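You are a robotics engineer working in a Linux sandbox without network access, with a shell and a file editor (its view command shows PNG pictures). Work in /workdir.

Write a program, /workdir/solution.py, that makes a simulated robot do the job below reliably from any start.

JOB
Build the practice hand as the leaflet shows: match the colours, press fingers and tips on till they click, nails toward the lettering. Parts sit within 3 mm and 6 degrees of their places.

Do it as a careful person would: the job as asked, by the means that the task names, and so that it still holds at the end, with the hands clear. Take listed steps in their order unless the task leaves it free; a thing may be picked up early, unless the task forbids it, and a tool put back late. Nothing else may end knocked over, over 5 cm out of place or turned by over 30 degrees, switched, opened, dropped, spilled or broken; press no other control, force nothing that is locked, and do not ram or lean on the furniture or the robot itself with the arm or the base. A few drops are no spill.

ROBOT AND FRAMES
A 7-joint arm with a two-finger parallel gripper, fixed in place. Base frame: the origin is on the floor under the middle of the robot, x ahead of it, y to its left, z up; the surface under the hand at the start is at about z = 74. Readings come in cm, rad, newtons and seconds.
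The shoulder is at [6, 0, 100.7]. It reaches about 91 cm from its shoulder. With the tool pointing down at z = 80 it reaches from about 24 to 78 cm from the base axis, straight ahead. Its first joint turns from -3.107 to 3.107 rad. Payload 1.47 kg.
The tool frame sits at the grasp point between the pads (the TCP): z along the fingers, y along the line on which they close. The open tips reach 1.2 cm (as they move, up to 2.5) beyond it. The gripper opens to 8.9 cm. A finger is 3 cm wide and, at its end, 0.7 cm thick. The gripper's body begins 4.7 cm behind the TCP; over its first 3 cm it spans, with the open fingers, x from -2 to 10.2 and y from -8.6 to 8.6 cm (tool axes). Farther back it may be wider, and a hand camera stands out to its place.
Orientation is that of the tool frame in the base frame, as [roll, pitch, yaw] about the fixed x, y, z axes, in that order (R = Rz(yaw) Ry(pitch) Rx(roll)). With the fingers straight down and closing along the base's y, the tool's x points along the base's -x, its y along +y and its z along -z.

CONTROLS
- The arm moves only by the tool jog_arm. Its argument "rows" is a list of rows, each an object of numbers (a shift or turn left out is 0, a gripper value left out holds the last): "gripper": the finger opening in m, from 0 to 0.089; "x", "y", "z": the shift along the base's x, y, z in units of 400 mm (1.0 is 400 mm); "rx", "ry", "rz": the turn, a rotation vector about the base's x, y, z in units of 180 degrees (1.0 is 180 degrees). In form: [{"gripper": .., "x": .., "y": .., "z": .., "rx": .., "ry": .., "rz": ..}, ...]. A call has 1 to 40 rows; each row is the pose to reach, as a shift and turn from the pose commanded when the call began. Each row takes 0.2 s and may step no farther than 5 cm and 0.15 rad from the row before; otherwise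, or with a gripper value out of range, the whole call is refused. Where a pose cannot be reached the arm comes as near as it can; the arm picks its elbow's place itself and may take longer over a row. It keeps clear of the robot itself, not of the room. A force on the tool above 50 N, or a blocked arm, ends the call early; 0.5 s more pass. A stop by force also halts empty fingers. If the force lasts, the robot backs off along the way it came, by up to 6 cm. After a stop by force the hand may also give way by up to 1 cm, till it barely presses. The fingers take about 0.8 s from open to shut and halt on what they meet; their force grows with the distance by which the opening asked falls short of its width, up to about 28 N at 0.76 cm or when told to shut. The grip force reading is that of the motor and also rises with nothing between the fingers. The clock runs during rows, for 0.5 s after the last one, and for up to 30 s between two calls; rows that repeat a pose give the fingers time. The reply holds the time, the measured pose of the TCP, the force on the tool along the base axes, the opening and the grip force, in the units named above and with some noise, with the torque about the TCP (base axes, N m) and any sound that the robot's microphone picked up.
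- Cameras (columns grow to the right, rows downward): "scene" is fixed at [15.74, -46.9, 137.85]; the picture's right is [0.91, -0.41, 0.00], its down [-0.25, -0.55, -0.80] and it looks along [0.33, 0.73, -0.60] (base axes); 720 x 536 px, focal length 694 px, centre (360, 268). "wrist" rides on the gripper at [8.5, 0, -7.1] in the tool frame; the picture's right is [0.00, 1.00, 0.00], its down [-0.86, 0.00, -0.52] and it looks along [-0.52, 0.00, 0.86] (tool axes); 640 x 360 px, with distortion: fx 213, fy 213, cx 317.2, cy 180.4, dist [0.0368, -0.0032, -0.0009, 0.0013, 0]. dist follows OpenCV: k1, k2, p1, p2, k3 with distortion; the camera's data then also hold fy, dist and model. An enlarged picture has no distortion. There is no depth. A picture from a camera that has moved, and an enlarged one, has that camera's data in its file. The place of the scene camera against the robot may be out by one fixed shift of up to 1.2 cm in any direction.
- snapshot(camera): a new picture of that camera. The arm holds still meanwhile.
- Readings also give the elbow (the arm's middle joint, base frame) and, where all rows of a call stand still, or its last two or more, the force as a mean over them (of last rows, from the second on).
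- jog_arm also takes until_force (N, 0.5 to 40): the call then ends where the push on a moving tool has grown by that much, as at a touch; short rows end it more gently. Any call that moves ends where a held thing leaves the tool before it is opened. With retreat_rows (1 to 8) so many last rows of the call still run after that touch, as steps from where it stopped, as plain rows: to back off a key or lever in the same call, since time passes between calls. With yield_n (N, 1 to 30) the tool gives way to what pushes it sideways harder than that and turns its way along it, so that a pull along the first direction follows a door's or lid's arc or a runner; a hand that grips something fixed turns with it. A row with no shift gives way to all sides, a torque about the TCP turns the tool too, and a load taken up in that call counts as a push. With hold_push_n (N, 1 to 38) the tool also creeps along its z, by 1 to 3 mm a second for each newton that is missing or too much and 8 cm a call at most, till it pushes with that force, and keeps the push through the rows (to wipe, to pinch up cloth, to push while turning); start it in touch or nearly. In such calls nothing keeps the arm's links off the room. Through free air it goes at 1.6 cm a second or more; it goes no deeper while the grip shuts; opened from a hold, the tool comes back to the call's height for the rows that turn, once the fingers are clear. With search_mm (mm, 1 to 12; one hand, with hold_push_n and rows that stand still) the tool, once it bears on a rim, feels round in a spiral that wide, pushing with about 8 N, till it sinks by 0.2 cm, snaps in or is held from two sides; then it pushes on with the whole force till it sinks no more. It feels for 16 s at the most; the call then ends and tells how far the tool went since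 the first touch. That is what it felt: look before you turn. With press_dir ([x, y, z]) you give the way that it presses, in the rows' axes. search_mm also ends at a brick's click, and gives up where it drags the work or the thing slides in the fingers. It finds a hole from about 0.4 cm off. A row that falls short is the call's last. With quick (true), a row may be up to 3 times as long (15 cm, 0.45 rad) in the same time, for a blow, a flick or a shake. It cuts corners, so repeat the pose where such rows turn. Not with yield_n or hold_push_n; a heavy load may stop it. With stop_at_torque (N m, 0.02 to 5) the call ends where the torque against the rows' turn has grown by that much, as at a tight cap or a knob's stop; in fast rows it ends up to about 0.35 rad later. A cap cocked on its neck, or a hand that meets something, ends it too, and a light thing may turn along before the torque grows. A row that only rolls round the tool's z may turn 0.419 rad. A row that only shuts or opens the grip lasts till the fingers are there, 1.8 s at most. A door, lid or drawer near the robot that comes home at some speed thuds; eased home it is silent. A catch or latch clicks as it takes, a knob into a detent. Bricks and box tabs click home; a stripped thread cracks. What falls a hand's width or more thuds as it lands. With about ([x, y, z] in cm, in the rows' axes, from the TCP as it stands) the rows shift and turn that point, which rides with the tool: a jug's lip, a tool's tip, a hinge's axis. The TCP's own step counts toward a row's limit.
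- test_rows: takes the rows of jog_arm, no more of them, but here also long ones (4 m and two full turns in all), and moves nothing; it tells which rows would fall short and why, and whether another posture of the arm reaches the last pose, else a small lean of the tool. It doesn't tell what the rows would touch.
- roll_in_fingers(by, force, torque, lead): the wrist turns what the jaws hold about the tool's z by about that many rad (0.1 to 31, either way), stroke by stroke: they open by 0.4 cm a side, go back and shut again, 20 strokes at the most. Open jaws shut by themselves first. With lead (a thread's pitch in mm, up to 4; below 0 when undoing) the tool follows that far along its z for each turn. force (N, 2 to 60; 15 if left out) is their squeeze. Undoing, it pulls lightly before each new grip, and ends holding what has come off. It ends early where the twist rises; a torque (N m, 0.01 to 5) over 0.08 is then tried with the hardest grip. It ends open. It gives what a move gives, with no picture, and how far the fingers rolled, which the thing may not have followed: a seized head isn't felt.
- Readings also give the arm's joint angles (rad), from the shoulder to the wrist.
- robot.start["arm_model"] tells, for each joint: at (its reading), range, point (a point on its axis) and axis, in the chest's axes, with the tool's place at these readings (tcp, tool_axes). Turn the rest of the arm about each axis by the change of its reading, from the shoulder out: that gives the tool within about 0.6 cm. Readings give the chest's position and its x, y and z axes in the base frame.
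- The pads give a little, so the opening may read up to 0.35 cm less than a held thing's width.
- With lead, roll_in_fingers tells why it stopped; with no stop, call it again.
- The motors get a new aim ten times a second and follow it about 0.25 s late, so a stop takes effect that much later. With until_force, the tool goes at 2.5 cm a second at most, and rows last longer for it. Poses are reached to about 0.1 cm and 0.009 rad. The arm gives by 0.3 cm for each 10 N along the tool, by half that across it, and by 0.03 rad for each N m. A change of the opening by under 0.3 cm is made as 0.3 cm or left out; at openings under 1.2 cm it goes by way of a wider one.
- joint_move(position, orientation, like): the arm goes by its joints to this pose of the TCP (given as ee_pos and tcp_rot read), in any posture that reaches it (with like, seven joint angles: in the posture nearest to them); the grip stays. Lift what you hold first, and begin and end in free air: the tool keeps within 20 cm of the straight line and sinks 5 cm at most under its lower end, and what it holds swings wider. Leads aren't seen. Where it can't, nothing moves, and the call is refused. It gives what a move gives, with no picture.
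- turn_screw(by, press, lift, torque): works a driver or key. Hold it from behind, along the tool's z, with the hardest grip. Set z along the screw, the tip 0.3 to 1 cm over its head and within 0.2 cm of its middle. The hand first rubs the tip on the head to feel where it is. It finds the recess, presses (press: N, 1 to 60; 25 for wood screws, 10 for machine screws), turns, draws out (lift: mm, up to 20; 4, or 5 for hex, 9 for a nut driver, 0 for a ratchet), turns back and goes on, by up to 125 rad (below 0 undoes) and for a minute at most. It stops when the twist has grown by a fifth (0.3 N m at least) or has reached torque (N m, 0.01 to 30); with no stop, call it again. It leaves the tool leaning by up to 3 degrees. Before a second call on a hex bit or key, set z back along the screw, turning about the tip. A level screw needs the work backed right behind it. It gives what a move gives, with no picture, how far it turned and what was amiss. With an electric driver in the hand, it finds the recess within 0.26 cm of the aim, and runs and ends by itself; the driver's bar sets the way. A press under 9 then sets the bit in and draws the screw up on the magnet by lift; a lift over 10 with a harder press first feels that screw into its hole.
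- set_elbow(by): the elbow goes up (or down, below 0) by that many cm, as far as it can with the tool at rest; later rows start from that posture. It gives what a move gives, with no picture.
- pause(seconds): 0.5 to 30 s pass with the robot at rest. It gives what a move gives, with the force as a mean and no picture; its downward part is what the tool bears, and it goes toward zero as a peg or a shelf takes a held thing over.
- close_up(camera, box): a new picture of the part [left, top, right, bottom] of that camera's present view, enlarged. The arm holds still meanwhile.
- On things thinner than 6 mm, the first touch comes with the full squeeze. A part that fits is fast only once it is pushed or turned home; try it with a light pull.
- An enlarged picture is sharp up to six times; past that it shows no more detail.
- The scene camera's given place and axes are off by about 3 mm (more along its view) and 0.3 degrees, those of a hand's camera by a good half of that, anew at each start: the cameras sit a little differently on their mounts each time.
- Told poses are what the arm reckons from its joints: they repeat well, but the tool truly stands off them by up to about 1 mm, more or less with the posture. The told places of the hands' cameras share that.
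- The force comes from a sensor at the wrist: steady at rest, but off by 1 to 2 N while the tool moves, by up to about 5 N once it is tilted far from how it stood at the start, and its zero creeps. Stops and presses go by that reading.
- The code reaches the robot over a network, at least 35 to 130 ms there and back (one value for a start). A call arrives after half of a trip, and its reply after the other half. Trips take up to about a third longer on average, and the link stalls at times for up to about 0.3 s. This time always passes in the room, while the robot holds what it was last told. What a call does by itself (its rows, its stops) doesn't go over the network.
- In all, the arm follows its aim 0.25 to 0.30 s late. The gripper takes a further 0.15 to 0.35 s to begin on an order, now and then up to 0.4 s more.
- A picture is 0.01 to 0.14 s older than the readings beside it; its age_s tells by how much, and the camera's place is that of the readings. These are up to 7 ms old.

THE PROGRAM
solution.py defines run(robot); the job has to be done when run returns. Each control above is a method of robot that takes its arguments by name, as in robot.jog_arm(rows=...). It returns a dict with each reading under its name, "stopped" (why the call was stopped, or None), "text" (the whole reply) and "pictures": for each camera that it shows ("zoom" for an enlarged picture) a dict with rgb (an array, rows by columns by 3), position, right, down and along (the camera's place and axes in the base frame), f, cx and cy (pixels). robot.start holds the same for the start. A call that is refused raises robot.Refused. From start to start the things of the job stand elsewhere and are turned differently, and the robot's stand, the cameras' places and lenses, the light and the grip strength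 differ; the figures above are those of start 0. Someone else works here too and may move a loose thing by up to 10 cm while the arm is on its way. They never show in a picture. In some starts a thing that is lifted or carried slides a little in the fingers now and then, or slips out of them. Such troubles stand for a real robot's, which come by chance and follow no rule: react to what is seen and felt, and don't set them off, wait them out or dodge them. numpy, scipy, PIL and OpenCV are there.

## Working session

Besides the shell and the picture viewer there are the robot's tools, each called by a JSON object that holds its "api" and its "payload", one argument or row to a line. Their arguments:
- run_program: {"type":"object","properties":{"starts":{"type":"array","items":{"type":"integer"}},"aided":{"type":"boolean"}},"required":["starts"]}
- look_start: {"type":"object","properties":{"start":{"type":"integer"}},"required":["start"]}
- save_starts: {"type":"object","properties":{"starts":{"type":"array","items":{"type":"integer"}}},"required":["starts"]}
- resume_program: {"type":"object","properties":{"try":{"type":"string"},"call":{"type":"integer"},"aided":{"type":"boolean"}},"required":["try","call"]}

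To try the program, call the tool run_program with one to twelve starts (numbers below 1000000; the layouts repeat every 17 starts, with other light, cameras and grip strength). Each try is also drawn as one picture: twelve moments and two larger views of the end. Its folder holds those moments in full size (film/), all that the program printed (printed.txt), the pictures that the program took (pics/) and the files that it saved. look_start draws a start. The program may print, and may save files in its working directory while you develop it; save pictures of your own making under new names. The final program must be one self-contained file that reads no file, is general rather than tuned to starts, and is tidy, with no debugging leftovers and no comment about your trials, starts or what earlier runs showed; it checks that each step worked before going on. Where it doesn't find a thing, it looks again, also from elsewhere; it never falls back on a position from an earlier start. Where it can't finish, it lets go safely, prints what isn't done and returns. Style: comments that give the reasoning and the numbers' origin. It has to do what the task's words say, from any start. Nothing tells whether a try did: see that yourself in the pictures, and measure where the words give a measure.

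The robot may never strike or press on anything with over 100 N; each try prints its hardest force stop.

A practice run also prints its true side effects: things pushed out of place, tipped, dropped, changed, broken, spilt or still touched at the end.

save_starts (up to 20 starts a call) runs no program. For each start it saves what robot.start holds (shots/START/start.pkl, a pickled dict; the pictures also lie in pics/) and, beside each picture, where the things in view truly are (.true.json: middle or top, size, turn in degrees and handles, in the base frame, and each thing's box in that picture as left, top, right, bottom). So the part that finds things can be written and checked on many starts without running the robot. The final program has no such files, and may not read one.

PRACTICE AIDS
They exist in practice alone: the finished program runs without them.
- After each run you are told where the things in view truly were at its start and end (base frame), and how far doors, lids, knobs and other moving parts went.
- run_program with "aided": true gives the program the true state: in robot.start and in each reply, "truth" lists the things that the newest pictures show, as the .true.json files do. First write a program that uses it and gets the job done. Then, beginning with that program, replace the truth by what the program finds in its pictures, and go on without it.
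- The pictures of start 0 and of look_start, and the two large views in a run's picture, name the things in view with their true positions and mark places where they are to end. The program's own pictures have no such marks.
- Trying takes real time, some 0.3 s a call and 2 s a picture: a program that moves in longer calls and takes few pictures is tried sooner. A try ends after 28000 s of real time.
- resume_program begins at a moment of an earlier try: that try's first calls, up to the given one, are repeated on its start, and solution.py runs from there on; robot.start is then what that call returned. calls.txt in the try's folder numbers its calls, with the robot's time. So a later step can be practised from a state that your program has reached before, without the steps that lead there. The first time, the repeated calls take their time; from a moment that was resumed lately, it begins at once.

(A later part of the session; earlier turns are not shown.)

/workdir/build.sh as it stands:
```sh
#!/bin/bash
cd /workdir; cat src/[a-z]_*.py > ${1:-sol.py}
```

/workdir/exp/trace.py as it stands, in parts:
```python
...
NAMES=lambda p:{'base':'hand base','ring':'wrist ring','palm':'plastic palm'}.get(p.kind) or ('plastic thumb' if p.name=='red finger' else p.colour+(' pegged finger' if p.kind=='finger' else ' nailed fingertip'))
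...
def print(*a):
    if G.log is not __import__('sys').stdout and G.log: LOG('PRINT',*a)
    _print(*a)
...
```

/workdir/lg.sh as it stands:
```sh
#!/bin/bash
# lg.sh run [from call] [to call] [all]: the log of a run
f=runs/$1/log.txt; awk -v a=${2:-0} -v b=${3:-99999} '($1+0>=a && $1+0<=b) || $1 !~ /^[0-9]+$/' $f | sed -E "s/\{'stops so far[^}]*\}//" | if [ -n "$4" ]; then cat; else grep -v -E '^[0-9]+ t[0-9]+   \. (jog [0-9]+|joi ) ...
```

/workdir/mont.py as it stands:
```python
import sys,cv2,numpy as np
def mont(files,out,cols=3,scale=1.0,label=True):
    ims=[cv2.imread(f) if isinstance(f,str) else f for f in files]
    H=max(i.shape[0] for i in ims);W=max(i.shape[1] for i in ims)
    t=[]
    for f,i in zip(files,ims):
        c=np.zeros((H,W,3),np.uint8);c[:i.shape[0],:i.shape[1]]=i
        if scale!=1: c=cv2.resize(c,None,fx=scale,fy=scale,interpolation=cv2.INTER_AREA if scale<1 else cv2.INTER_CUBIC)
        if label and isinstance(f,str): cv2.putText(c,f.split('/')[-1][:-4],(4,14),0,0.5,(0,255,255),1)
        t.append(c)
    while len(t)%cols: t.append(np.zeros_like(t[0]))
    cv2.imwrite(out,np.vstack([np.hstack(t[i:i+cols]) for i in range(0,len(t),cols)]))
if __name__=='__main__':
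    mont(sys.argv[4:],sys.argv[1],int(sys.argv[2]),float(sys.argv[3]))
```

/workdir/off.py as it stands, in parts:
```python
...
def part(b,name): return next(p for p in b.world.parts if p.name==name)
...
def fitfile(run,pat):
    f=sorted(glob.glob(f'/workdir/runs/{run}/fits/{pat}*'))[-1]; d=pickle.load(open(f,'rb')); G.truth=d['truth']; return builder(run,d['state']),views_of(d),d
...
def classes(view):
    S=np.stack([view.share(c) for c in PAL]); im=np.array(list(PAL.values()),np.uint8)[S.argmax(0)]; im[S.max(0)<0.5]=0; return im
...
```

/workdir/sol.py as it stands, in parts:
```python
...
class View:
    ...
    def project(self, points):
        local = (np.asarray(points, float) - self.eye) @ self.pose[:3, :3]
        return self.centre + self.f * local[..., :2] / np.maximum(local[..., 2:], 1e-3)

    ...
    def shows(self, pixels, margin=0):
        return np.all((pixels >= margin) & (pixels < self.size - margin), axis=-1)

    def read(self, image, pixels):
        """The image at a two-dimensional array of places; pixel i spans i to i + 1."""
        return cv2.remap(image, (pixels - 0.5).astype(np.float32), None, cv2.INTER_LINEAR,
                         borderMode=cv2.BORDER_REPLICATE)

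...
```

```bash
cd /workdir; cat src/j_build.py; cat exp/trace.py
```

```text
# ---------------------------------------------------------------- building

def in_jaws(part, tool, held, play=0.0):
    """A prior for a held part.  The pads keep it square to them, but a round part may have
    rolled.  The camera can't tell a shift along the fingers from one across the pads; the
    first is known from the floor, unless the part has slid by about play cm."""
    back, pinch = inverse(tool), carry(inverse(held), 1.5 * Z)

    def prior(pose):
        moved = carry(back @ pose, pinch) - 1.5 * Z
        turned = np.degrees(cv2.Rodrigues((back @ pose @ inverse(held))[:3, :3])[0][:, 0])
        rolled = turned @ held[:3, 2] * (part.kind in ("finger", "tip"))
        turned = (turned - rolled * held[:3, 2]) / [1, 1 + 20 * play, 1]
        return np.hstack([moved / [0.15, 0.12, 0.03 + play], turned, rolled / 8])
    return prior


class Builder(Scout):
    """Takes the parts and puts them together."""
    # The chamfers catch 1.5 mm.  After a miss the aim is varied (cm, along the tool's x and y);
    # x comes first, as the camera tells it least well.
    AIMS = ((0, 0), (0, 0), (0.15, 0), (-0.15, 0), (0, 0.15), (0, -0.15), (0.3, 0), (-0.3, 0))
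    ASKEW = 4.0       # degrees: the task allows a nail 6, and the pictures are good to 2
    PALM_PLAY = 2.0   # degrees to either side, from the slot's clearance on the post

    def grips(self):
        """Whether the opening fits the held part; the pads give by up to 0.35 cm."""
        return -0.6 < self.arm.opening - self.grasp.width < 0.35

    def check_grip(self, play):
        """Measures how the part sits in the jaws.  If it is more than play cm from where it
        should be, it has slid: it is then to be set down and taken anew, not fitted."""
        arm, part, grasp = self.arm, self.holds, self.grasp
        arm.settle()
        if not self.grips():
            raise Trouble(f"the {part.name} is not in the jaws")
        guess = arm.tool @ grasp.held
        view = self.close_view(part, guess)
        view.shaded = 0.5           # between the jaws the colours are dim
        pose, quality = fit(part.solid, guess, [view], in_jaws(part, arm.tool, grasp.held),
                            reaches=(0.25, 0.2, 0.12, 0.1, 0.08))
        TRACE("held", part, pose, quality, guess, views=[view])
        if quality < 0.7 or np.linalg.norm(part.centre(pose) - part.centre(guess)) > play:
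            slid, better = fit(part.solid, guess, [view], in_jaws(part, arm.tool, grasp.held, 0.4),
                               reaches=(0.9, 0.7, 0.5, 0.35, 0.2, 0.12, 0.08))
            TRACE("held", part, slid, better, guess, views=[view])
            if better > quality + 0.1:
                pose, quality = slid, better
            part.doubts += 1
            if grasp.use == "fit" and part.doubts <= 3:
                grasp = grasp._replace(use="shift")
        self.grasp = grasp._replace(held=inverse(arm.tool) @ pose) if quality > self.SURE else grasp

    def let_go(self):
        """Opens the jaws a little, notes where the part is and draws the hand up from it."""
        part, grasp = self.holds, self.grasp
        part.pose, part.misses = self.arm.tool @ grasp.held, []
        self.holds = self.grasp = None
        self.arm.grip(max(self.arm.opening, grasp.width) + 1.0)
        self.rise(self.world.clutter(), 2)

    def close_on(self, part, grasp):
        """Comes down on a part from straight over it, and grips it."""
        arm = self.arm
        self.move(self.plan.above(grasp.tool, grasp.opening, None, self.world.clutter(), 2),
                  opening=grasp.opening)
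        arm.jog(grasp.tool, step=0.5, until_force=self.TOUCH)
        if arm.reply["stopped"]:
            if arm.tool[2, 3] - grasp.tool[2, 3] > 0.25:
                raise Trouble(f"the hand touched something over the {part.name}")
            arm.jog(shift(0.08 * Z) @ arm.tool)         # off the floor
        arm.grip(0.0)
        held = inverse(arm.tool) @ grasp.tool @ grasp.held
        held[1, 3] = grasp.held[1, 3]           # the jaws centre it
        self.holds, self.grasp = part, grasp._replace(held=held)
        if not self.grips():
            self.holds = self.grasp = None
            arm.grip(grasp.opening)
            raise Trouble(f"the jaws missed the {part.name}")

    def take(self, part, uses=("fit", "stand", "shift")):
        """Picks a part up; tells whether there was room to."""
        plan, world = self.plan, self.world
        grasp = plan.grasp(part, uses=uses)
        self.look_over(part, heading(-grasp.tool[:3, 0]) if grasp else plan.bearing(part.centre()) + 180)
        grasp = plan.grasp(part, uses=uses, like=grasp and grasp.tool)
        if grasp is None:
            return False
        TRACE("grasp", part, grasp)
        try:
            self.arm.grip(grasp.opening)
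            self.hover(grasp.tool, grasp.joints, 2)
            # From here the camera sees the part from the side, which shows its nail best.
            if not self.confirm(part, [self.close_view(part)], world.on_floor(part, part.pose, 0.06)):
                raise Trouble(f"the {part.name} has moved")
            better = plan.grasp(part, uses=(grasp.use,), like=grasp.tool, within=25)
            if better is None:
                raise Trouble(f"too little room to take the {part.name} that way")
            grasp = better
            TRACE("grasp", part, grasp)
            self.close_on(part, grasp)
        except Trouble:
            part.misses.append(grasp.tool)
            raise
        part.pose, part.misses = None, []
        self.rise(world.clutter(), 2)
        self.check_grip(0.3)
        return True

    def make_room(self, part):
        """Picks up a loose part that is in the way of another."""
        other = self.plan.blocker(part)
        if other is None:
            raise Trouble(f"no way to take the {part.name}")
        self.take(other, ("stand", "shift"))

    def set_down(self):
        """Puts the held part on a free place, upright if that is what it was taken for."""
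        arm, part = self.arm, self.holds
        landing = self.plan.landing(part, self.grasp._replace(tool=arm.tool))
        if landing is None:
            raise Trouble(f"no place for the {part.name}")
        tool, joints = landing
        wanted = tool @ self.grasp.held
        self.hover(tool, joints, 2)
        self.check_grip(0.3)
        tool = wanted @ inverse(self.grasp.held)
        part.misses.append(tool)            # if something is met here, another place is next
        self.approach(shift(1.5 * Z) @ tool)
        arm.jog(shift(-1.5 * Z) @ tool, step=0.3, until_force=self.TOUCH - 1)
        TRACE("set down", arm.tool[:3, 3] - tool[:3, 3])
        if arm.tool[2, 3] > tool[2, 3] + 0.6 and self.grips():
            raise Trouble(f"something is under the {part.name}")
        self.let_go()
        part.pose = shift(-self.world.gap(part, part.pose) * Z) @ part.pose

    def aim(self, part):
        """Brings the held part over its post or peg.  Returns the tool's pose that seats it, or
        None if the part has to be taken anew."""
        arm, world = self.arm, self.world
        host, depth = world.host(part), world.depth(part)

        def seat():
            seats = self.plan.seats(part, self.grasp.held, world.clutter(), 0.12)
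            if not seats:
                self.grasp = self.grasp._replace(use="shift")
                raise Trouble(f"the seat of the {part.name} is out of reach")
            return seats[0]

        def top():
            return carry(world.seat(part), depth * Z)

        # First from straight above, where an error of height does no harm.
        self.check_base(top(), heading(-seat()[0][:3, 0]))
        self.confirm(host, [arm.view(top(), 3.5 if host.kind == "finger" else 6.5)], world.on_seat(host, 0.2))
        # Then with the part and its place in one picture, so that the camera's errors cancel.
        self.hover(*seat(), depth + 1.4)
        self.check_grip(0.15)
        view = arm.view(top(), 3.5 if host.kind == "finger" else 5)
        if not self.confirm(host, [view], world.on_seat(host, 0.06), self.GONE):
            host.right = False
            raise Trouble(f"the {host.name} has moved")
        return seat()[0] if self.grasp.use == "fit" else None

    def height(self):
        """How far the held part is over its seat."""
        return (self.arm.tool @ self.grasp.held)[2, 3] - self.world.seat(self.holds)[2, 3]

    def slide_on(self, part, tool):
        """Lowers the held part onto its post or peg, till it has surely caught."""
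        arm, depth = self.arm, self.world.depth(part)
        goal = tool @ shift(*self.AIMS[part.jams % len(self.AIMS)], 0)
        over = shift((depth + 0.3) * Z) @ goal
        self.approach(over)
        arm.settle()
        arm.jog(over, shift(-0.3 * Z) @ goal, step=0.3, until_force=self.TOUCH + 1)
        TRACE("slid", arm.tool[:3, 3] - tool[:3, 3])
        # A tip sits tight from 2.5 mm on, and a chamfer takes a push too.  On the flat top of
        # the peg a push would only twist the part in the jaws.
        if depth - 0.35 < self.height() < depth - 0.02:
            arm.push(12)
            TRACE("pushed", 12, arm.tool[:3, 3] - tool[:3, 3])
        if self.height() > depth - 0.35 or not self.grips():
            part.jams += 1
            arm.jog(shift((depth + 1 - self.height()) * Z) @ arm.tool, step=0.5)
            raise Trouble(f"the {part.name} does not go on")

    def press(self, part):
        """Pushes the held part home, harder step by step, and eases off again.  Ring and palm
        only slide; fingers and tips click at 35 N at the most."""
        arm, clicks = self.arm, part.kind in ("finger", "tip")

        def home():
            return arm.clicks > 0 if clicks else self.height() < 0.25

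        for newtons in (14, 20, 26, 32, 38, 38) if clicks else (8, 16):
            # The palm tips on its post under the load, which lowers the outer pegs by 5 mm.
            if not home() and self.height() > -0.9:
                arm.push(newtons)
                TRACE("pushed", newtons, (arm.tool @ self.grasp.held - self.world.seat(part))[:3, 3], arm.clicks)
        if arm.reply["wrist_force"][2] > 6:
            arm.push(3, 8)
        TRACE("eased", (arm.tool @ self.grasp.held - self.world.seat(part))[:3, 3], arm.clicks)
        part.home = home()
        if self.height() < -0.7 and not (clicks and part.home):
            self.grasp = self.grasp._replace(use="shift")
            raise Trouble(f"the {part.name} has missed its place")

    def mount(self):
        """Puts the held part on its seat."""
        part = self.holds
        tool = self.aim(part)
        if tool is not None:
            self.arm.clicks = 0
            self.slide_on(part, tool)
            self.press(part)
            self.let_go()
            part.pose, part.built = self.world.seat(part), True

    def inspect(self, part):
        """Makes sure that a part is on its seat; one that is not counts as loose again."""
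        world, yaw = self.world, heading(-self.arm.tool[:3, 0])
        if part is not world.base:
            seat = world.seat(part)
            world.move(part, seat @ turn(Z, heading((inverse(seat) @ part.pose)[:3, 0])))
        for turned in (0, 70, 140):
            if turned or not in_sight(part, self.close_view(part), []):
                self.face(part.centre(), yaw + turned, 36, 11 + 2 * part.solid.radius, 10, world.things(part))
            # What was felt to go home needs less proof.
            if self.confirm(part, [self.close_view(part)], world.on_seat(part, 0.12),
                            self.GONE if part.home else self.SURE):
                TRACE("seated", part)
                return
        self.check_base(part.centre(), yaw)
        if part is not world.base:
            part.built = part.home = False
            raise Trouble(f"the {part.name} is not on its seat")

    def reseat(self, part):
        """Grips a part on its seat again, turns its nail right and presses it home."""
        arm, world = self.arm, self.world
        grasp = self.plan.regrip(part)
        if grasp is None:
            raise Trouble(f"no way to grip the {part.name} again")
        self.rise(world.clutter(), 2)
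        arm.grip(grasp.opening)
        self.hover(grasp.tool, grasp.joints, 2)
        self.close_on(part, grasp)
        arm.clicks = int(part.home)
        try:
            wrong = world.askew(part)
            if abs(wrong) > self.ASKEW / 2:
                # The palm goes along as far as its play lets it: turn it back afterwards.
                play = np.sign(wrong) * self.PALM_PLAY
                for degrees in (-wrong - play, play):
                    arm.jog(nudge(arm.aim, np.radians([0, 0, 0, 0, 0, degrees]), part.pose[:3, 3]),
                            stop_at_torque=0.4)
            self.press(part)
        finally:
            self.let_go()
            part.pose = world.seat(part)

    def review(self):
        """Looks at the finished hand from the side of the nails, from two places."""
        world = self.world
        tips = [part for part in world.parts if part.kind == "tip"]
        views = []
        for side in (-30, 30):
            self.face(np.mean([tip.centre() for tip in tips], axis=0),
                      heading(world.base.pose[:3, 1]) + side, 36, 17, 10)
            views.append([self.close_view(tip) for tip in tips])
        for tip, pair in zip(tips, zip(*views)):
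            tip.right = (self.confirm(tip, pair, world.on_seat(tip, 0.12, 15), 0.5, 0.5)
                         and abs(world.askew(tip)) < self.ASKEW)
            TRACE("seated", tip)

    def advance(self, part):
        """Does what a part needs next."""
        world = self.world
        for other in world.parts:
            if other.pose is None and other is not self.holds:
                self.seek(other, self.arm.tool[:3, 3])
        if self.holds and (self.holds is not part or self.grasp.use != "fit"):
            self.set_down()
        elif self.holds:
            self.mount()
        elif not part.built:
            if not self.take(part):
                self.make_room(part)
        else:
            self.inspect(part)
            part.right = part.home and abs(world.askew(part)) < self.ASKEW
            if not part.right:
                self.reseat(part)

    def build(self):
        """Builds the parts in, in the order of the leaflet, and reviews the hand."""
        steps, reviews = Counter(), 0
        while True:
            part = next((part for part in self.world.parts if not part.right), None)
            if part is None and reviews == 3:
                return
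            steps[part] += 1
            if steps[part] > 45:        # an untroubled part takes five steps at the most
                raise Trouble("too many tries")
            TRACE("build", part, steps[part])
            try:
                if part:
                    self.advance(part)
                else:
                    reviews += 1
                    self.review()
                    if all(part.right for part in self.world.parts):
                        return
            except (Trouble, self.arm.robot.Refused) as trouble:
                print(f"Trying again: {trouble}")
                if self.holds and not self.grips():
                    self.holds = self.grasp = None

    def withdraw(self):
        """Sets down what is still in the jaws and takes the hand clear."""
        for attempt in range(3):
            try:
                if self.holds and self.grips():
                    self.set_down()
                self.holds = self.grasp = None
                return self.rise(self.world.clutter(), 10)
            except (Trouble, self.arm.robot.Refused) as trouble:
                print(f"While withdrawing: {trouble}")


def run(robot):
    builder = Builder(robot)
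    try:
        builder.survey()
        builder.build()
    except (Trouble, robot.Refused) as trouble:
        print(f"Giving up: {trouble}")
    builder.withdraw()
    undone = [part.name for part in builder.world.parts[1:] if not part.right]
    print("Not done: " + ", ".join(undone) if undone else "The hand is built.")


# ======== development harness
import pickle, os, time, traceback, glob
NAMES=lambda p:{'base':'hand base','ring':'wrist ring','palm':'plastic palm'}.get(p.kind) or ('plastic thumb' if p.name=='red finger' else p.colour+(' pegged finger' if p.kind=='finger' else ' nailed fingertip'))
KNOWN=('stopped','time_s','ee_pos','tcp_rot','wrist_force','ft_torque','opening','grip_force','joint angles','elbow','chest position','chest axes','text','truth','pictures',"joints allow a turn about the tool's z of")
class G: n=0; truth={}; b=None; log=None; t=0; k=0
def R(x,d=2): return '['+' '.join(('%.'+str(d)+'f')%v for v in np.ravel(x))+']'
def LOG(*a):
    G.log.write('%d t%.0f '%(G.n,G.t)+' '.join(R(x) if isinstance(x,np.ndarray) else '%.2f'%x if isinstance(x,float) else str(x) for x in a)+'\n'); G.log.flush()
class Spy:
    def __init__(s,robot): s.robot,s.start,s.Refused=robot,robot.start,robot.Refused
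    def __getattr__(s,name):
        def call(**kw):
            try: r=getattr(s.robot,name)(**kw)
            except s.Refused as e: G.n+=1; LOG('  REFUSED',name,e,{k:R(v) for k,v in kw.items() if k!='rows'},R(G.b.arm.joints)); raise
            G.n+=1; G.t=r.get('time_s',G.t)
            for t in r.get('truth') or []: G.truth[t['name']]=dict(t,n=G.n)
            if 'ee_pos' in r:
                o={k:v for k,v in kw.items() if k not in('rows','position','orientation','like','press_dir')}
                LOG('  .',name[:3],len(kw.get('rows',[])) or '',o or '',R(r['ee_pos']),'F',R(r['wrist_force'],1),'o',r['opening'],r['grip_force'],R(r['ft_torque']) if 'hold_push_n' in kw else '',(r['stopped'] or '').replace('the force on the tool changed by as much as was asked','FORCE').split(';')[0][:80],{k:v for k,v in r.items() if k not in KNOWN and not k.startswith('stop') and k!='mean force'} or '')
                if 'search_mm' in kw: LOG('   text',r['text'][:400].replace('\n',' | '))
            return r
        return call
def vs_truth(part,pose):
    t=G.truth.get(NAMES(part))
    if not t: return ''
    return 'T(%d) d%s tilt %.0f/%d yaw %.0f/%d'%(G.n-t['n'],R(part.centre(pose)-t['centre']),angle(pose[:3,2],Z),t['tilt'],heading(pose[:3,0]),t['yaw'])
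def overlay(views,things,tag):
    os.makedirs('ov',exist_ok=True)
    for j,v in enumerate(views):
        im=np.clip(v.rgb[:,:,::-1],0,255).astype(np.uint8).copy()
        for i,(so,T) in enumerate(things):
            try: P,n,c=outline(so,T,v,[t for k,t in enumerate(things) if k!=i])
            except Exception: continue
            for p in v.project(carry(T,P)): im[int(p[1]),int(p[0]):int(p[0])+2]=(255,255,0)
        cv2.imwrite('ov/%04d_%s_%d.jpg'%(G.n,tag.replace(' ','-'),j),im)
def keep(tag,**kw):
    os.makedirs('fits',exist_ok=True); G.k+=1
    kw['views']=[dict(jpg=cv2.imencode('.jpg',np.clip(v.raw[:,:,::-1],0,255).astype(np.uint8),[1,97,cv2.IMWRITE_JPEG_SAMPLING_FACTOR,cv2.IMWRITE_JPEG_SAMPLING_FACTOR_444])[1],f=v.f,c=v.centre,pose=v.pose,hand=getattr(v,'hand_at',None)) for v in kw['views']]
    pickle.dump(dict(kw,state=state(),truth=G.truth),open('fits/%04d_%d_%s.pkl'%(G.n,G.k,tag.replace(' ','-')),'wb'))
_vi=View.__init__
def _init(s,picture,pose,gains=(1,1,1),hand=()):
    _vi(s,picture,pose,gains,hand); s.raw=picture['rgb']
    if hand and G.b: s.hand_at=(G.b.arm.opening,G.b.arm.tool)
View.__init__=_init
def state():
    b=G.b; w=b.world
    return dict(parts=[{k:v for k,v in vars(p).items() if k not in('solid','probes')} for p in w.parts],boards=[p for _,p in w.boards],fixtures=[p for _,p in w.fixtures],marks=w.marks,
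        mount=b.arm.mount,gains=b.arm.gains,holds=b.holds and b.holds.name,grasp=b.grasp and tuple(b.grasp),tool=b.arm.tool,joints=b.arm.joints,opening=b.arm.opening,n=G.n)
def restore(b,st):
    w=b.world
    for p,d in zip(w.parts,st['parts']): p.right=d['built']; vars(p).update(d)
    w.base.home=w.base.right=True
    w.boards=[(board_solid(B[0]),P) for B,P in zip(BOARDS,st['boards'])]
    w.fixtures=list(zip([pins_solid(*B[1:]) for B in BOARDS]+[leaflet_solid()],st['fixtures'])); w.marks=st['marks']
    b.arm.mount,b.arm.gains=st['mount'],st['gains']
    b.holds=next((p for p in w.parts if p.name==st['holds']),None); b.grasp=st['grasp'] and Grasp(*st['grasp'])
def TRACE(tag,*a,views=()):
    b=G.b; w=b.world
    if tag=='recognise':
        p,f=a; LOG(tag,p.name,[round(q,2) for q,P in f],vs_truth(p,f[0][1]) if f else '')
    elif tag=='confirm':
        p,P,q=a; LOG(tag if views[0].scale(p.centre())>35 or q<0.7 else 'cfm',p.name,'q',q,'v%d'%len(views),'moved',p.centre(P)-p.centre(),'%.1f'%twist(P,p.pose),vs_truth(p,P))
        if views[0].scale(p.centre())>25 or q<0.7:
            overlay(views[-1:],[(p.solid,P)]+w.things(p)+b.carried(),'c_'+p.name); keep('c_'+p.name,name=p.name,pose=P,views=views)
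    elif tag=='held':
        p,P,q,g=a; T=b.arm.tool; LOG(tag,p.name,'q',q,'slid',T[:3,:3].T@(p.centre(P)-p.centre(g)),'turned',R(np.degrees(T[:3,:3].T@rotvec(P@inverse(g))),1),vs_truth(p,P))
        overlay(views,[(p.solid,P)],'h_'+p.name); keep('h_'+p.name,name=p.name,pose=P,views=views)
    elif tag=='grasp':
        p,g=a; LOG(tag,p.name,g.use,'merit',float(g.merit),'lean %.0f'%angle(g.tool[:3,2],-Z),'camz %.2f'%g.tool[2,0],'w',float(g.width),'open',float(g.opening),'q',R(g.joints,1))
    elif tag=='seated':
        p=a[0]; d=inverse(w.seat(p))@p.pose; LOG(tag,p.name,d[:3,3],R(np.degrees(rotvec(d)),1),vs_truth(p,p.pose))
    elif tag=='build':
        LOG('==== build' if a[1]==1 else '  == step',a[0] and a[0].name,a[1],'cpu %.0f'%time.process_time()); os.makedirs('state',exist_ok=True); pickle.dump(state(),open('state/%d.pkl'%G.n,'wb'))
        if STOP and a[0] and a[0].name==STOP: raise SystemExit
    elif tag=='travelled':
        LOG('cfm' if abs(a[2]).max()<0.3 else '',tag,a[0],R(a[1],1),R(a[2],1))
    else:
        LOG(tag,*[x.name if isinstance(x,Part) else x for x in a])
        if views:
            overlay(views,w.things()+w.boards*(tag=='survey')+b.carried(),tag)
            if tag=='survey': keep(tag,views=views)
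_print=print
def print(*a):
    if G.log is not __import__('sys').stdout and G.log: LOG('PRINT',*a)
    _print(*a)
_bi=Builder.__init__
def _binit(s,robot):
    _bi(s,robot); G.b=s
    if RESUME:
        restore(s,pickle.load(open('/workdir/runs/%s/state/%d.pkl'%RESUME,'rb'))); s.survey=lambda:None; G.n=RESUME[1]
Builder.__init__=_binit
_run=run
def run(robot):
    G.log=open('log.txt','w')
    if RESUME:
        st=pickle.load(open('/workdir/runs/%s/start.pkl'%RESUME[0],'rb')); robot.start['arm_model']=st['arm_model']; now=dict(robot.start); robot.start.update(st)
    pickle.dump(dict(robot.start),open('start.pkl','wb'))
    spy=Spy(robot)
    if RESUME:
        _an=Arm.__init__
        def _ainit(s,r): _an(s,r); s.note(robot.jog_arm(rows=[dict(z=0.0)]))
        Arm.__init__=_ainit
    try: _run(spy)
    except SystemExit: pass
    except Exception: LOG(traceback.format_exc()); _print(traceback.format_exc()[-600:])
    LOG('END cpu %.0f'%time.process_time())
```

```bash
cd /workdir; for r in runs/023_start* runs/024_start*; do echo "== $r"; grep -E "recognise|rested|PRINT|lettering|jaws" $r/log.txt | awk '/recognise/{printf "%s\n",$0;next} /PRINT|lettering/{print}' | sed -E 's/recognise //; s/T\([0-9]+\) //' | awk '{print "   "$0}' | cut -c1-130 | awk '{ if ($0 ~ /\[(0\.[89]|1\.0|0\.7[5-9])/ && $0 !~ /d\[[^]]*[1-9]\./ && $0 !~ /d\[[^]]*0\.[4-9]/) next; print}'; done
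```

```text
== runs/023_start102
   41 t29 lettering -0.33431575
   41 t29 green tip [0.73, 0.71, 0.7, 0.53] d[-0.21 0.16 -0.23] tilt 85/92 yaw 63/48
== runs/023_start103
   42 t31 lettering 0.2581183
   42 t31 purple finger [0.88, 0.88, 0.54, 0.22] d[0.21 0.11 -0.40] tilt 90/92 yaw -15/-8
== runs/023_start104
   43 t34 lettering -0.2309977
   43 t34 orange finger [0.85, 0.45, 0.41] d[-0.14 -0.04 -0.59] tilt 92/91 yaw -16/73
   43 t34 purple finger [0.74, 0.73, 0.37, 0.27] d[-0.17 0.19 -0.29] tilt 89/92 yaw -66/-53
   43 t34 orange tip [0.74, 0.7, 0.3, 0.3] d[-0.16 0.02 -0.27] tilt 87/92 yaw -9/-39
   43 t34 purple tip [0.73, 0.73, 0.73, 0.64] d[-0.17 0.08 -0.15] tilt 91/92 yaw -86/-88
== runs/023_start105
   41 t30 lettering 0.21587786
   41 t30 blue finger [0.8, 0.25] d[-0.16 0.07 0.63] tilt 92/91 yaw -44/50
   41 t30 green tip [0.73, 0.71, 0.71, 0.68] d[0.07 -0.18 0.06] tilt 89/92 yaw 100/92
   41 t30 purple tip [0.73, 0.72, 0.71, 0.35] d[0.10 -0.06 0.24] tilt 94/92 yaw -7/-1
== runs/023_start106
   41 t29 lettering -0.281372
   41 t29 orange tip [0.61, 0.58, 0.35, 0.32] d[-0.18 0.06 0.02] tilt 82/92 yaw 81/-42
   41 t29 blue tip [0.73, 0.71, 0.55, 0.53] d[0.04 -0.02 0.19] tilt 97/92 yaw 152/160
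   41 t29 purple tip [0.71, 0.48, 0.44, 0.21] d[-0.21 0.06 0.25] tilt 91/91 yaw -52/158
   48 t41 orange tip [0.55, 0.38, 0.31] d[-0.21 0.53 1.03] tilt 96/92 yaw 167/-42
   55 t44 orange tip [0.48, 0.47, 0.2] d[-0.68 0.30 0.92] tilt 89/92 yaw 141/-42
   62 t48 orange tip [0.9, 0.47, 0.37] d[-0.01 -0.02 -0.43] tilt 93/92 yaw -54/-42
== runs/023_start107
   41 t30 lettering -0.31321973
   41 t30 blue finger [0.7, 0.33] d[0.06 0.02 0.03] tilt 93/91 yaw 150/-121
   41 t30 orange tip [0.66, 0.41, 0.24] d[0.21 -0.10 -0.26] tilt 90/92 yaw 75/-110
== runs/023_start108
   41 t28 lettering -0.2611315
   41 t28 purple tip [0.68, 0.38, 0.24] d[0.02 0.04 0.08] tilt 84/91 yaw -5/15
== runs/023_start109
   42 t31 lettering -0.28535214
   42 t31 red finger [0.57, 0.38, 0.22] d[-0.10 0.21 0.38] tilt 89/94 yaw -35/59
   42 t31 green tip [0.45, 0.34, 0.34, 0.32] d[0.05 0.22 0.18] tilt 92/92 yaw -56/-48
   49 t44 red finger [0.53] d[-0.17 0.22 0.48] tilt 90/94 yaw -32/59
   56 t47 red finger [] 
   63 t51 red finger [0.69, 0.34] d[-0.21 -0.11 0.77] tilt 97/94 yaw -36/59
   70 t55 green tip [0.35, 0.35, 0.33] d[0.05 0.25 0.34] tilt 80/92 yaw -10/-48
   77 t59 green tip [0.39, 0.36] d[0.01 0.09 0.28] tilt 81/92 yaw -2/-48
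   84 t64 green tip [0.43] d[0.02 -0.11 0.90] tilt 0/92 yaw 36/-48
   91 t68 green tip [0.52, 0.37, 0.36] d[0.03 0.83 1.50] tilt 90/92 yaw -38/-48
   98 t73 green tip [] 
   105 t78 green tip [0.54, 0.36] d[0.21 1.04 1.54] tilt 90/92 yaw -36/-48
   112 t83 green tip [] 
   120 t90 green tip [0.72] d[0.22 0.03 0.34] tilt 94/92 yaw -51/-48
== runs/023_start110
   41 t31 lettering -0.2738534
   41 t31 orange finger [0.69, 0.3] d[-0.22 0.04 0.23] tilt 89/91 yaw -35/57
   41 t31 red tip [0.38, 0.33, 0.29] d[-0.33 0.32 -0.07] tilt 0/93 yaw -61/-147
   41 t31 green tip [0.54, 0.51, 0.47, 0.44] d[-0.14 0.29 0.17] tilt 87/92 yaw 31/8
   41 t31 purple tip [0.68, 0.66, 0.65, 0.35] d[-0.06 -0.15 0.21] tilt 96/92 yaw 73/82
   48 t43 red tip [] 
   55 t46 red tip [0.82, 0.53] d[0.54 -0.27 -0.98] tilt 86/93 yaw -126/-147
   62 t50 green tip [0.51, 0.32, 0.31] d[-0.21 0.36 0.58] tilt 88/92 yaw 21/8
   69 t53 green tip [] 
   76 t57 green tip [0.68, 0.21] d[-0.05 -0.04 -0.32] tilt 93/92 yaw 4/8
== runs/024_start111
   42 t31 lettering -0.2642873
   42 t31 ring [0.7, 0.69, 0.68, 0.64] d[-0.17 -0.25 -0.10] tilt 2/0 yaw 51/51
   42 t31 orange finger [0.72, 0.69, 0.44, 0.38] d[-0.30 -0.18 -0.14] tilt 89/91 yaw -19/-22
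   42 t31 blue finger [0.85, 0.61] d[-0.44 -0.23 -0.14] tilt 92/91 yaw -46/44
   42 t31 red tip [0.74, 0.35, 0.29, 0.25] d[-0.32 -0.03 0.27] tilt 92/93 yaw -49/-51
   42 t31 orange tip [0.7, 0.69, 0.67, 0.34] d[-0.31 -0.09 0.08] tilt 94/91 yaw -51/174
   42 t31 green tip [0.73, 0.73, 0.68, 0.38] d[-0.46 -0.15 0.20] tilt 94/92 yaw 64/74
   42 t31 blue tip [0.85, 0.84, 0.39, 0.25] d[-0.14 0.09 0.80] tilt 98/92 yaw 47/73
   42 t31 purple tip [0.57, 0.56, 0.55, 0.55] d[-0.22 -0.17 0.32] tilt 98/92 yaw 85/104
   49 t43 purple tip [0.81, 0.78, 0.71, 0.46] d[-0.24 -0.16 -1.58] tilt 91/92 yaw 109/104
== runs/024_start112
   42 t31 lettering -0.2802759
   42 t31 red tip [0.45, 0.37, 0.34, 0.31] d[-0.07 0.09 0.38] tilt 0/93 yaw 41/12
   42 t31 green tip [0.72, 0.58, 0.58, 0.46] d[-0.01 0.08 0.14] tilt 90/91 yaw 143/147
   49 t42 red tip [0.73, 0.56, 0.48, 0.39] d[0.05 -0.02 -0.16] tilt 92/93 yaw 16/12
== runs/024_start113
   42 t30 lettering 0.26212716
   42 t30 red tip [0.37] d[0.34 -0.24 -0.22] tilt 90/93 yaw 165/-62
   42 t30 green tip [0.44, 0.36] d[-0.09 -0.18 -0.13] tilt 98/90 yaw -9/169
   42 t30 blue tip [0.72, 0.57, 0.44] d[-0.04 -0.00 -0.03] tilt 94/91 yaw 172/-88
   42 t30 purple tip [0.73, 0.69, 0.45, 0.35] d[-0.10 -0.06 0.33] tilt 72/91 yaw 156/-149
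   49 t41 red tip [0.4, 0.29] d[-0.03 -0.28 0.16] tilt 86/93 yaw -6/-62
   56 t45 red tip [] 
   63 t49 red tip [] 
   70 t52 red tip [0.46, 0.44] d[-0.36 0.24 0.62] tilt 89/93 yaw 128/-62
   77 t56 red tip [] 
   84 t62 red tip [0.46, 0.38, 0.34] d[0.15 0.44 0.86] tilt 95/93 yaw 144/-62
   91 t66 red tip [] 
   106 t79 green tip [0.66, 0.38] d[-0.10 -0.16 -0.10] tilt 95/90 yaw 172/169
== runs/024_start114
   42 t34 lettering 0.26318362
   42 t34 green tip [0.63, 0.61, 0.46, 0.39] d[-0.09 0.01 -0.11] tilt 87/92 yaw 46/25
== runs/024_start115
   41 t30 lettering 0.24922694
   41 t30 blue finger [0.71, 0.17] d[-0.12 -0.20 -0.03] tilt 89/91 yaw 19/111
   41 t30 red tip [0.65, 0.53, 0.38, 0.36] d[-0.24 -0.05 0.35] tilt 97/93 yaw -90/-71
   41 t30 green tip [0.73, 0.71, 0.41, 0.35] d[-0.07 -0.22 -0.10] tilt 93/92 yaw 70/75
== runs/024_start116
   44 t30 lettering -0.24970776
   44 t30 red tip [0.68, 0.67, 0.56, 0.31] d[-0.04 -0.00 -0.15] tilt 90/93 yaw -52/-63
== runs/024_start117
   41 t29 lettering -0.3755636
== runs/024_start118
   41 t29 lettering 0.24292304
```

```bash
cd /workdir; cat off.py; cat dev.py | head -40; ls runs/024_start113/fits runs/024_start113/ov | head -60; ./lg.sh 024_start113 40 120 | head -60
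```

```text
# offline access to a run's saved state
import sys,types,pickle,glob,os
src=open('/workdir/sol.py').read()+open('/workdir/exp/trace.py').read()+"STOP=None\nRESUME=None\n"
exec(compile(src,'sol+trace','exec'),globals())
from mont import mont
class Fake:
    Refused=RuntimeError
    def __init__(s,run): s.start=pickle.load(open(f'/workdir/runs/{run}/start.pkl','rb'))
def builder(run,st):
    G.log=sys.stdout
    b=Builder(Fake(run))
    if not isinstance(st,dict): st=pickle.load(open(f'/workdir/runs/{run}/state/{st}.pkl','rb'))
    restore(b,st); b.arm.tool,b.arm.joints,b.arm.opening=st['tool'],st['joints'],st['opening']; return b
def part(b,name): return next(p for p in b.world.parts if p.name==name)
def views_of(d):
    return [View(dict(rgb=cv2.imdecode(v['jpg'],1)[:,:,::-1],f=v['f'],cx=v['c'][0],cy=v['c'][1]),v['pose'],d['state']['gains'],[(jaws_solid(v['hand'][0]),v['hand'][1]),(knuckles_solid(v['hand'][0]),v['hand'][1])] if v['hand'] else []) for v in d['views']]
def fitfile(run,pat):
    f=sorted(glob.glob(f'/workdir/runs/{run}/fits/{pat}*'))[-1]; d=pickle.load(open(f,'rb')); G.truth=d['truth']; return builder(run,d['state']),views_of(d),d
def draw(v,things,others=()):
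    im=np.clip(v.rgb[:,:,::-1],0,255).astype(np.uint8).copy()
    for i,(so,T) in enumerate(things):
        try: P,n,c=outline(so,T,v,[t for k,t in enumerate(things) if k!=i]+list(others))
        except Exception: continue
        for p in v.project(carry(T,P)): im[int(p[1]),int(p[0]):int(p[0])+2]=(255,255,0)
    return im
PAL=dict(red=(0,0,255),orange=(0,128,255),green=(0,200,0),blue=(255,60,0),purple=(200,0,160),gold=(0,255,255),board=(130,130,40),skin=(200,190,255),wood=(30,60,90),white=(255,255,255),black=(60,60,60))
def classes(view):
    S=np.stack([view.share(c) for c in PAL]); im=np.array(list(PAL.values()),np.uint8)[S.argmax(0)]; im[S.max(0)<0.5]=0; return im
np.set_printoptions(precision=2,suppress=True,linewidth=200)
def plan_view(b,centre,half=10,px=640,extra=(),name=None):
    """schematic top view: x up, y left"""
    im=np.full((px,px,3),(90,150,190),np.uint8); k=px/2/half
    def P(p): p=np.asarray(p); return np.round(16*np.stack([px/2-(p[...,1]-centre[1])*k,px/2-(p[...,0]-centre[0])*k],-1)).astype(np.int32)
    pieces=[]
    for so,T in b.world.boards+b.world.things():
        for col,c in zip(so.colours,so.corners): c=carry(T,c); pieces.append((c[:,2].max(),col,c))
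    for z,col,c in sorted(pieces,key=lambda t:t[0]):
        h=cv2.convexHull(P(c)); cv2.fillConvexPoly(im,h,PAL.get(col,(90,90,90)),cv2.LINE_AA,4); cv2.polylines(im,[h],True,(0,0,0),1,cv2.LINE_AA,4)
    for so,T in extra:
        for c in so.corners: cv2.polylines(im,[cv2.convexHull(P(carry(T,c)))],True,(255,255,255),1,cv2.LINE_AA,4)
    if name: cv2.imwrite(name,im)
    return im
import pickle,sys,time
import sol
from sol import *
from mont import mont
def V(l,gains=(1,1,1)):
    p=l['pic'] if 'pic' in l else l
    R=np.array([p['right'],p['down'],p['along']]).T; u,_,vt=np.linalg.svd(R)
    return View(p,frame(u@vt,p['position']),gains)
def load(run): return pickle.load(open(f'runs/{run}/log.pkl','rb'))
def draw(view,things,others=(),up=1,crop=None):
    im=np.clip(view.rgb[:,:,::-1],0,255).astype(np.uint8)
    im=cv2.resize(im,None,fx=up,fy=up,interpolation=cv2.INTER_CUBIC)
    for i,(s,T) in enumerate(things):
        try: P,n,c=outline(s,T,view,[t for j,t in enumerate(things) if j!=i]+list(others))
        except Exception as e: continue
        for p,cc in zip(view.project(carry(T,P))*up,c):
            im[int(p[1]),int(p[0])]=(255,255,0) if cc in('skin','black','gold','board') else (255,255,255)
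            if up>1 or True: im[int(p[1]),min(int(p[0])+1,im.shape[1]-1)]=im[int(p[1]),int(p[0])]
    return im
PAL=dict(red=(0,0,255),orange=(0,128,255),green=(0,200,0),blue=(255,60,0),purple=(200,0,160),gold=(0,255,255),board=(130,130,40),skin=(200,190,255),wood=(30,60,90),white=(255,255,255),black=(60,60,60))
def classes(view):
    S=np.stack([view.share(c) for c in PAL]); im=np.array(list(PAL.values()),np.uint8)[S.argmax(0)]; im[S.max(0)<0.5]=0; return im
import json,glob
def truth(s):
    T={}
    for f in glob.glob(f'/workdir/shots/{s}/pics/*.true.json'):
        d=json.load(open(f)); d=d if isinstance(d,list) else d.get('things',d)
        for t in d: T[t['name']+(str(int(t['size'][0])) if 'board' in t['name'] else '')]=t
    return T
runs/024_start113/fits:
0106_1_survey.pkl

runs/024_start113/ov:
0106_survey_0.jpg
0106_survey_1.jpg
0106_survey_10.jpg
0106_survey_11.jpg
0106_survey_12.jpg
0106_survey_13.jpg
0106_survey_14.jpg
0106_survey_15.jpg
0106_survey_16.jpg
0106_survey_17.jpg
0106_survey_18.jpg
0106_survey_19.jpg
0106_survey_2.jpg
0106_survey_20.jpg
0106_survey_21.jpg
0106_survey_3.jpg
0106_survey_4.jpg
0106_survey_5.jpg
0106_survey_6.jpg
0106_survey_7.jpg
0106_survey_8.jpg
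0106_survey_9.jpg
42 t30 recognise base [0.83] T(0) d[-0.03 -0.07 -0.25] tilt 0/0 yaw 166/166
42 t30 lettering 0.26212716
42 t30 recognise ring [0.98, 0.98, 0.98, 0.72] T(0) d[0.08 -0.13 -0.07] tilt 15/13 yaw 144/-35
42 t30 rested ring 0.99 [0.01 0.00 0.03]
42 t30 recognise palm [0.98] T(0) d[0.04 -0.20 -0.09] tilt 0/0 yaw 157/157
42 t30 rested palm 0.98 [0.01 -0.02 0.09]
42 t30 recognise red finger [0.97, 0.59, 0.33, 0.26] T(0) d[-0.08 -0.06 0.01] tilt 94/94 yaw -117/-105
42 t30 rested red finger 0.97 [0.00 0.01 0.01]
42 t30 recognise orange finger [0.89, 0.4, 0.3, 0.19] T(0) d[-0.05 -0.15 -0.11] tilt 89/91 yaw 98/98
42 t30 rested orange finger 0.94 [-0.01 0.06 0.24]
42 t30 recognise green finger [0.92, 0.16] T(0) d[-0.13 -0.16 -0.11] tilt 89/92 yaw -32/-32
42 t30 rested green finger 0.92 [-0.02 0.01 0.09]
42 t30 recognise blue finger [0.94] T(0) d[-0.12 -0.10 -0.02] tilt 92/91 yaw -176/1
42 t30 rested blue finger 0.94 [-0.01 0.01 0.05]
42 t30 recognise purple finger [0.82, 0.3] T(0) d[-0.12 -0.13 -0.10] tilt 87/92 yaw -1/173
42 t30 rested purple finger 0.83 [0.01 -0.00 0.05]
42 t30 recognise red tip [0.37] T(0) d[0.34 -0.24 -0.22] tilt 90/93 yaw 165/-62
42 t30 recognise orange tip [0.89, 0.88, 0.79, 0.47] T(0) d[-0.16 -0.10 0.07] tilt 93/91 yaw -88/-97
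42 t30 rested orange tip 0.89 [-0.00 -0.03 -0.07]
42 t30 recognise green tip [0.44, 0.36] T(0) d[-0.09 -0.18 -0.13] tilt 98/90 yaw -9/169
42 t30 recognise blue tip [0.72, 0.57, 0.44] T(0) d[-0.04 -0.00 -0.03] tilt 94/91 yaw 172/-88
42 t30 rested blue tip 0.72 [0.01 -0.00 -0.03]
42 t30 recognise purple tip [0.73, 0.69, 0.45, 0.35] T(0) d[-0.10 -0.06 0.33] tilt 72/91 yaw 156/-149
42 t30 rested purple tip 0.77 [-0.03 0.12 -0.04]
43 t40   . jog 2  [42.38 -1.87 106.91] F [0.3 0.2 -0.2] o 8.84 0.10   
44 t41   . pau  {'seconds': 0.5} [42.38 -1.85 106.90] F [-0.1 0.3 -0.1] o 8.84 0.10   
49 t41 recognise red tip [0.4, 0.29] T(0) d[-0.03 -0.28 0.16] tilt 86/93 yaw -6/-62
50 t44   . jog 4  [42.08 12.62 107.37] F [-0.1 0.2 -0.1] o 8.84 0.10   
51 t45   . pau  {'seconds': 0.5} [42.08 12.63 107.36] F [0.1 0.1 -0.1] o 8.84 0.10   
56 t45 recognise red tip [] 
57 t48   . jog 8  [40.55 -16.36 107.28] F [0.0 0.3 -0.2] o 8.84 0.20   
57 t48  travelled 8 [-0.4 -0.4 -0.0 2.2 -0.0 1.2 -0.0] [0.5 -0.0 -0.4 -0.0 -0.2 0.0 0.2]
58 t49   . pau  {'seconds': 0.5} [40.56 -16.35 107.28] F [0.1 0.3 -0.2] o 8.84 0.00   
63 t49 recognise red tip [] 
64 t51   . jog 4  [42.46 -1.84 106.91] F [-0.3 0.4 -0.3] o 8.84 0.10   
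65 t52   . pau  {'seconds': 0.5} [42.46 -1.85 106.90] F [-0.2 0.3 -0.2] o 8.84 0.10   
70 t52 recognise red tip [0.46, 0.44] T(0) d[-0.36 0.24 0.62] tilt 89/93 yaw 128/-62
71 t55   . jog 11  [46.27 38.15 106.91] F [-0.3 0.3 -0.1] o 8.84 0.00   
72 t56   . pau  {'seconds': 0.5} [46.27 38.10 106.88] F [-0.1 0.3 -0.3] o 8.84 0.00   
77 t56 recognise red tip [] 
78 t60   . jog 11  [55.45 -2.34 106.88] F [-0.1 0.4 -0.3] o 8.84 0.10   
79 t62   . pau  {'seconds': 0.5} [55.44 -2.35 106.88] F [0.0 0.3 -0.3] o 8.84 0.00   
84 t62 recognise red tip [0.46, 0.38, 0.34] T(0) d[0.15 0.44 0.86] tilt 95/93 yaw 144/-62
85 t65   . jog 8  [48.12 26.15 106.94] F [-0.2 0.5 -0.2] o 8.84 0.00   
86 t66   . pau  {'seconds': 0.5} [48.11 26.16 106.92] F [-0.2 0.5 -0.2] o 8.84 0.10   
91 t66 recognise red tip [] 
92 t70   . jog 8  [55.43 -2.53 106.87] F [-0.1 0.3 -0.3] o 8.84 0.00   
93 t73   . jog 8  [44.92 -30.33 106.86] F [0.0 0.2 -0.1] o 8.84 0.10   
93 t73  travelled 16 [-0.7 -0.2 -0.0 2.1 -0.0 0.9 -0.0] [0.6 -0.0 -0.5 0.0 -0.2 0.0 0.1]
94 t74   . pau  {'seconds': 0.5} [44.92 -30.33 106.85] F [0.1 0.3 -0.1] o 8.84 0.10   
99 t74 recognise red tip [0.75, 0.38] T(0) d[-0.04 0.02 -0.29] tilt 89/93 yaw -46/-62
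99 t74 rested red tip 0.72 [-0.07 -0.15 0.44]
100 t78   . jog 8  [42.47 -1.98 106.91] F [0.0 0.3 -0.1] o 8.84 0.10   
101 t79   . pau  {'seconds': 0.5} [42.46 -1.99 106.90] F [0.0 0.3 -0.1] o 8.84 0.00   
106 t79 recognise green tip [0.66, 0.38] T(0) d[-0.10 -0.16 -0.10] tilt 95/90 yaw 172/169
106 t79 rested green tip 0.66 [-0.07 0.04 0.10]
106 t79 survey
106 t79 ==== build ring 1 cpu 12
106 t79 END cpu 12
```

```bash
cd /workdir; cat > /tmp/a.py <<'E'
from off import *
rows=[]
for run,name in [('024_start113','red tip'),('024_start113','green tip'),('023_start109','green tip'),('023_start109','red finger'),('023_start110','red tip'),('023_start110','green tip'),('024_start112','red tip'),('023_start106','orange tip')]:
    b,views,d=fitfile(run,'*survey')
    p=part(b,name); c=np.array(d['truth'][NAMES(p)]['centre'])
    ims=[]
    for i,v in enumerate(views[:17]):
        px=v.project(c)
        if v.shows(px,35):
            x,y=px.astype(int)
            im=np.clip(v.rgb[:,:,::-1],0,255).astype(np.uint8)
            big=lambda im:cv2.resize(cv2.getRectSubPix(im,(90,90),(float(x),float(y))),(270,270),interpolation=cv2.INTER_CUBIC)
            ims+= [big(im),big(classes(v))]
    print(run,name,len(ims)//2,c,d['truth'][NAMES(p)])
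    ims=(ims+[np.zeros((270,270,3),np.uint8)]*6)[:6]
    rows.append(np.hstack(ims))
cv2.imwrite('view/a.png',np.vstack(rows[:4])); cv2.imwrite('view/b.png',np.vstack(rows[4:]))
E
./build.sh; python3 -c "exec(open('/tmp/a.py').read())"
```

```text
024_start113 red tip 3 [ 57.7 -17.4  74.9] {'name': 'red nailed fingertip', 'centre': [57.7, -17.4, 74.9], 'size': [2.0, 2.1, 3.6], 'yaw': -62.0, 'tilt': 93, 'foot_top_z': [73.6, 76.3], 'n': 106}
024_start113 green tip 3 [ 55.2 -14.2  74.9] {'name': 'green nailed fingertip', 'centre': [55.2, -14.2, 74.9], 'size': [1.8, 1.9, 3.6], 'yaw': 169.0, 'tilt': 90, 'foot_top_z': [73.8, 76.0], 'n': 106}
023_start109 green tip 3 [36.2 22.4 74.8] {'name': 'green nailed fingertip', 'centre': [36.2, 22.4, 74.8], 'size': [1.8, 1.9, 3.6], 'yaw': -48.0, 'tilt': 92, 'foot_top_z': [73.6, 76.0], 'n': 120}
023_start109 red finger 2 [52.1 33.7 75. ] {'name': 'plastic thumb', 'centre': [52.1, 33.7, 75.0], 'size': [2.2, 2.2, 3.3], 'yaw': 59.0, 'tilt': 94, 'foot_top_z': [73.9, 76.2], 'n': 120}
023_start110 red tip 6 [40.5 33.2 75.7] {'name': 'red nailed fingertip', 'centre': [40.5, 33.2, 75.7], 'size': [2.0, 2.1, 3.6], 'yaw': -147.0, 'tilt': 93, 'foot_top_z': [74.4, 77.1], 'n': 76}
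023_start110 green tip 2 [44.5 25.5 74.8] {'name': 'green nailed fingertip', 'centre': [44.5, 25.5, 74.8], 'size': [1.8, 1.9, 3.6], 'yaw': 8.0, 'tilt': 92, 'foot_top_z': [73.6, 76.0], 'n': 76}
024_start112 red tip 3 [ 57.  -10.9  74.9] {'name': 'red nailed fingertip', 'centre': [57.0, -10.9, 74.9], 'size': [2.0, 2.1, 3.6], 'yaw': 12.0, 'tilt': 93, 'foot_top_z': [73.6, 76.3], 'n': 49}
023_start106 orange tip 2 [41.8 25.6 74.8] {'name': 'orange nailed fingertip', 'centre': [41.8, 25.6, 74.8], 'size': [1.8, 1.9, 3.6], 'yaw': -42.0, 'tilt': 92, 'foot_top_z': [73.6, 76.0], 'n': 62}
```

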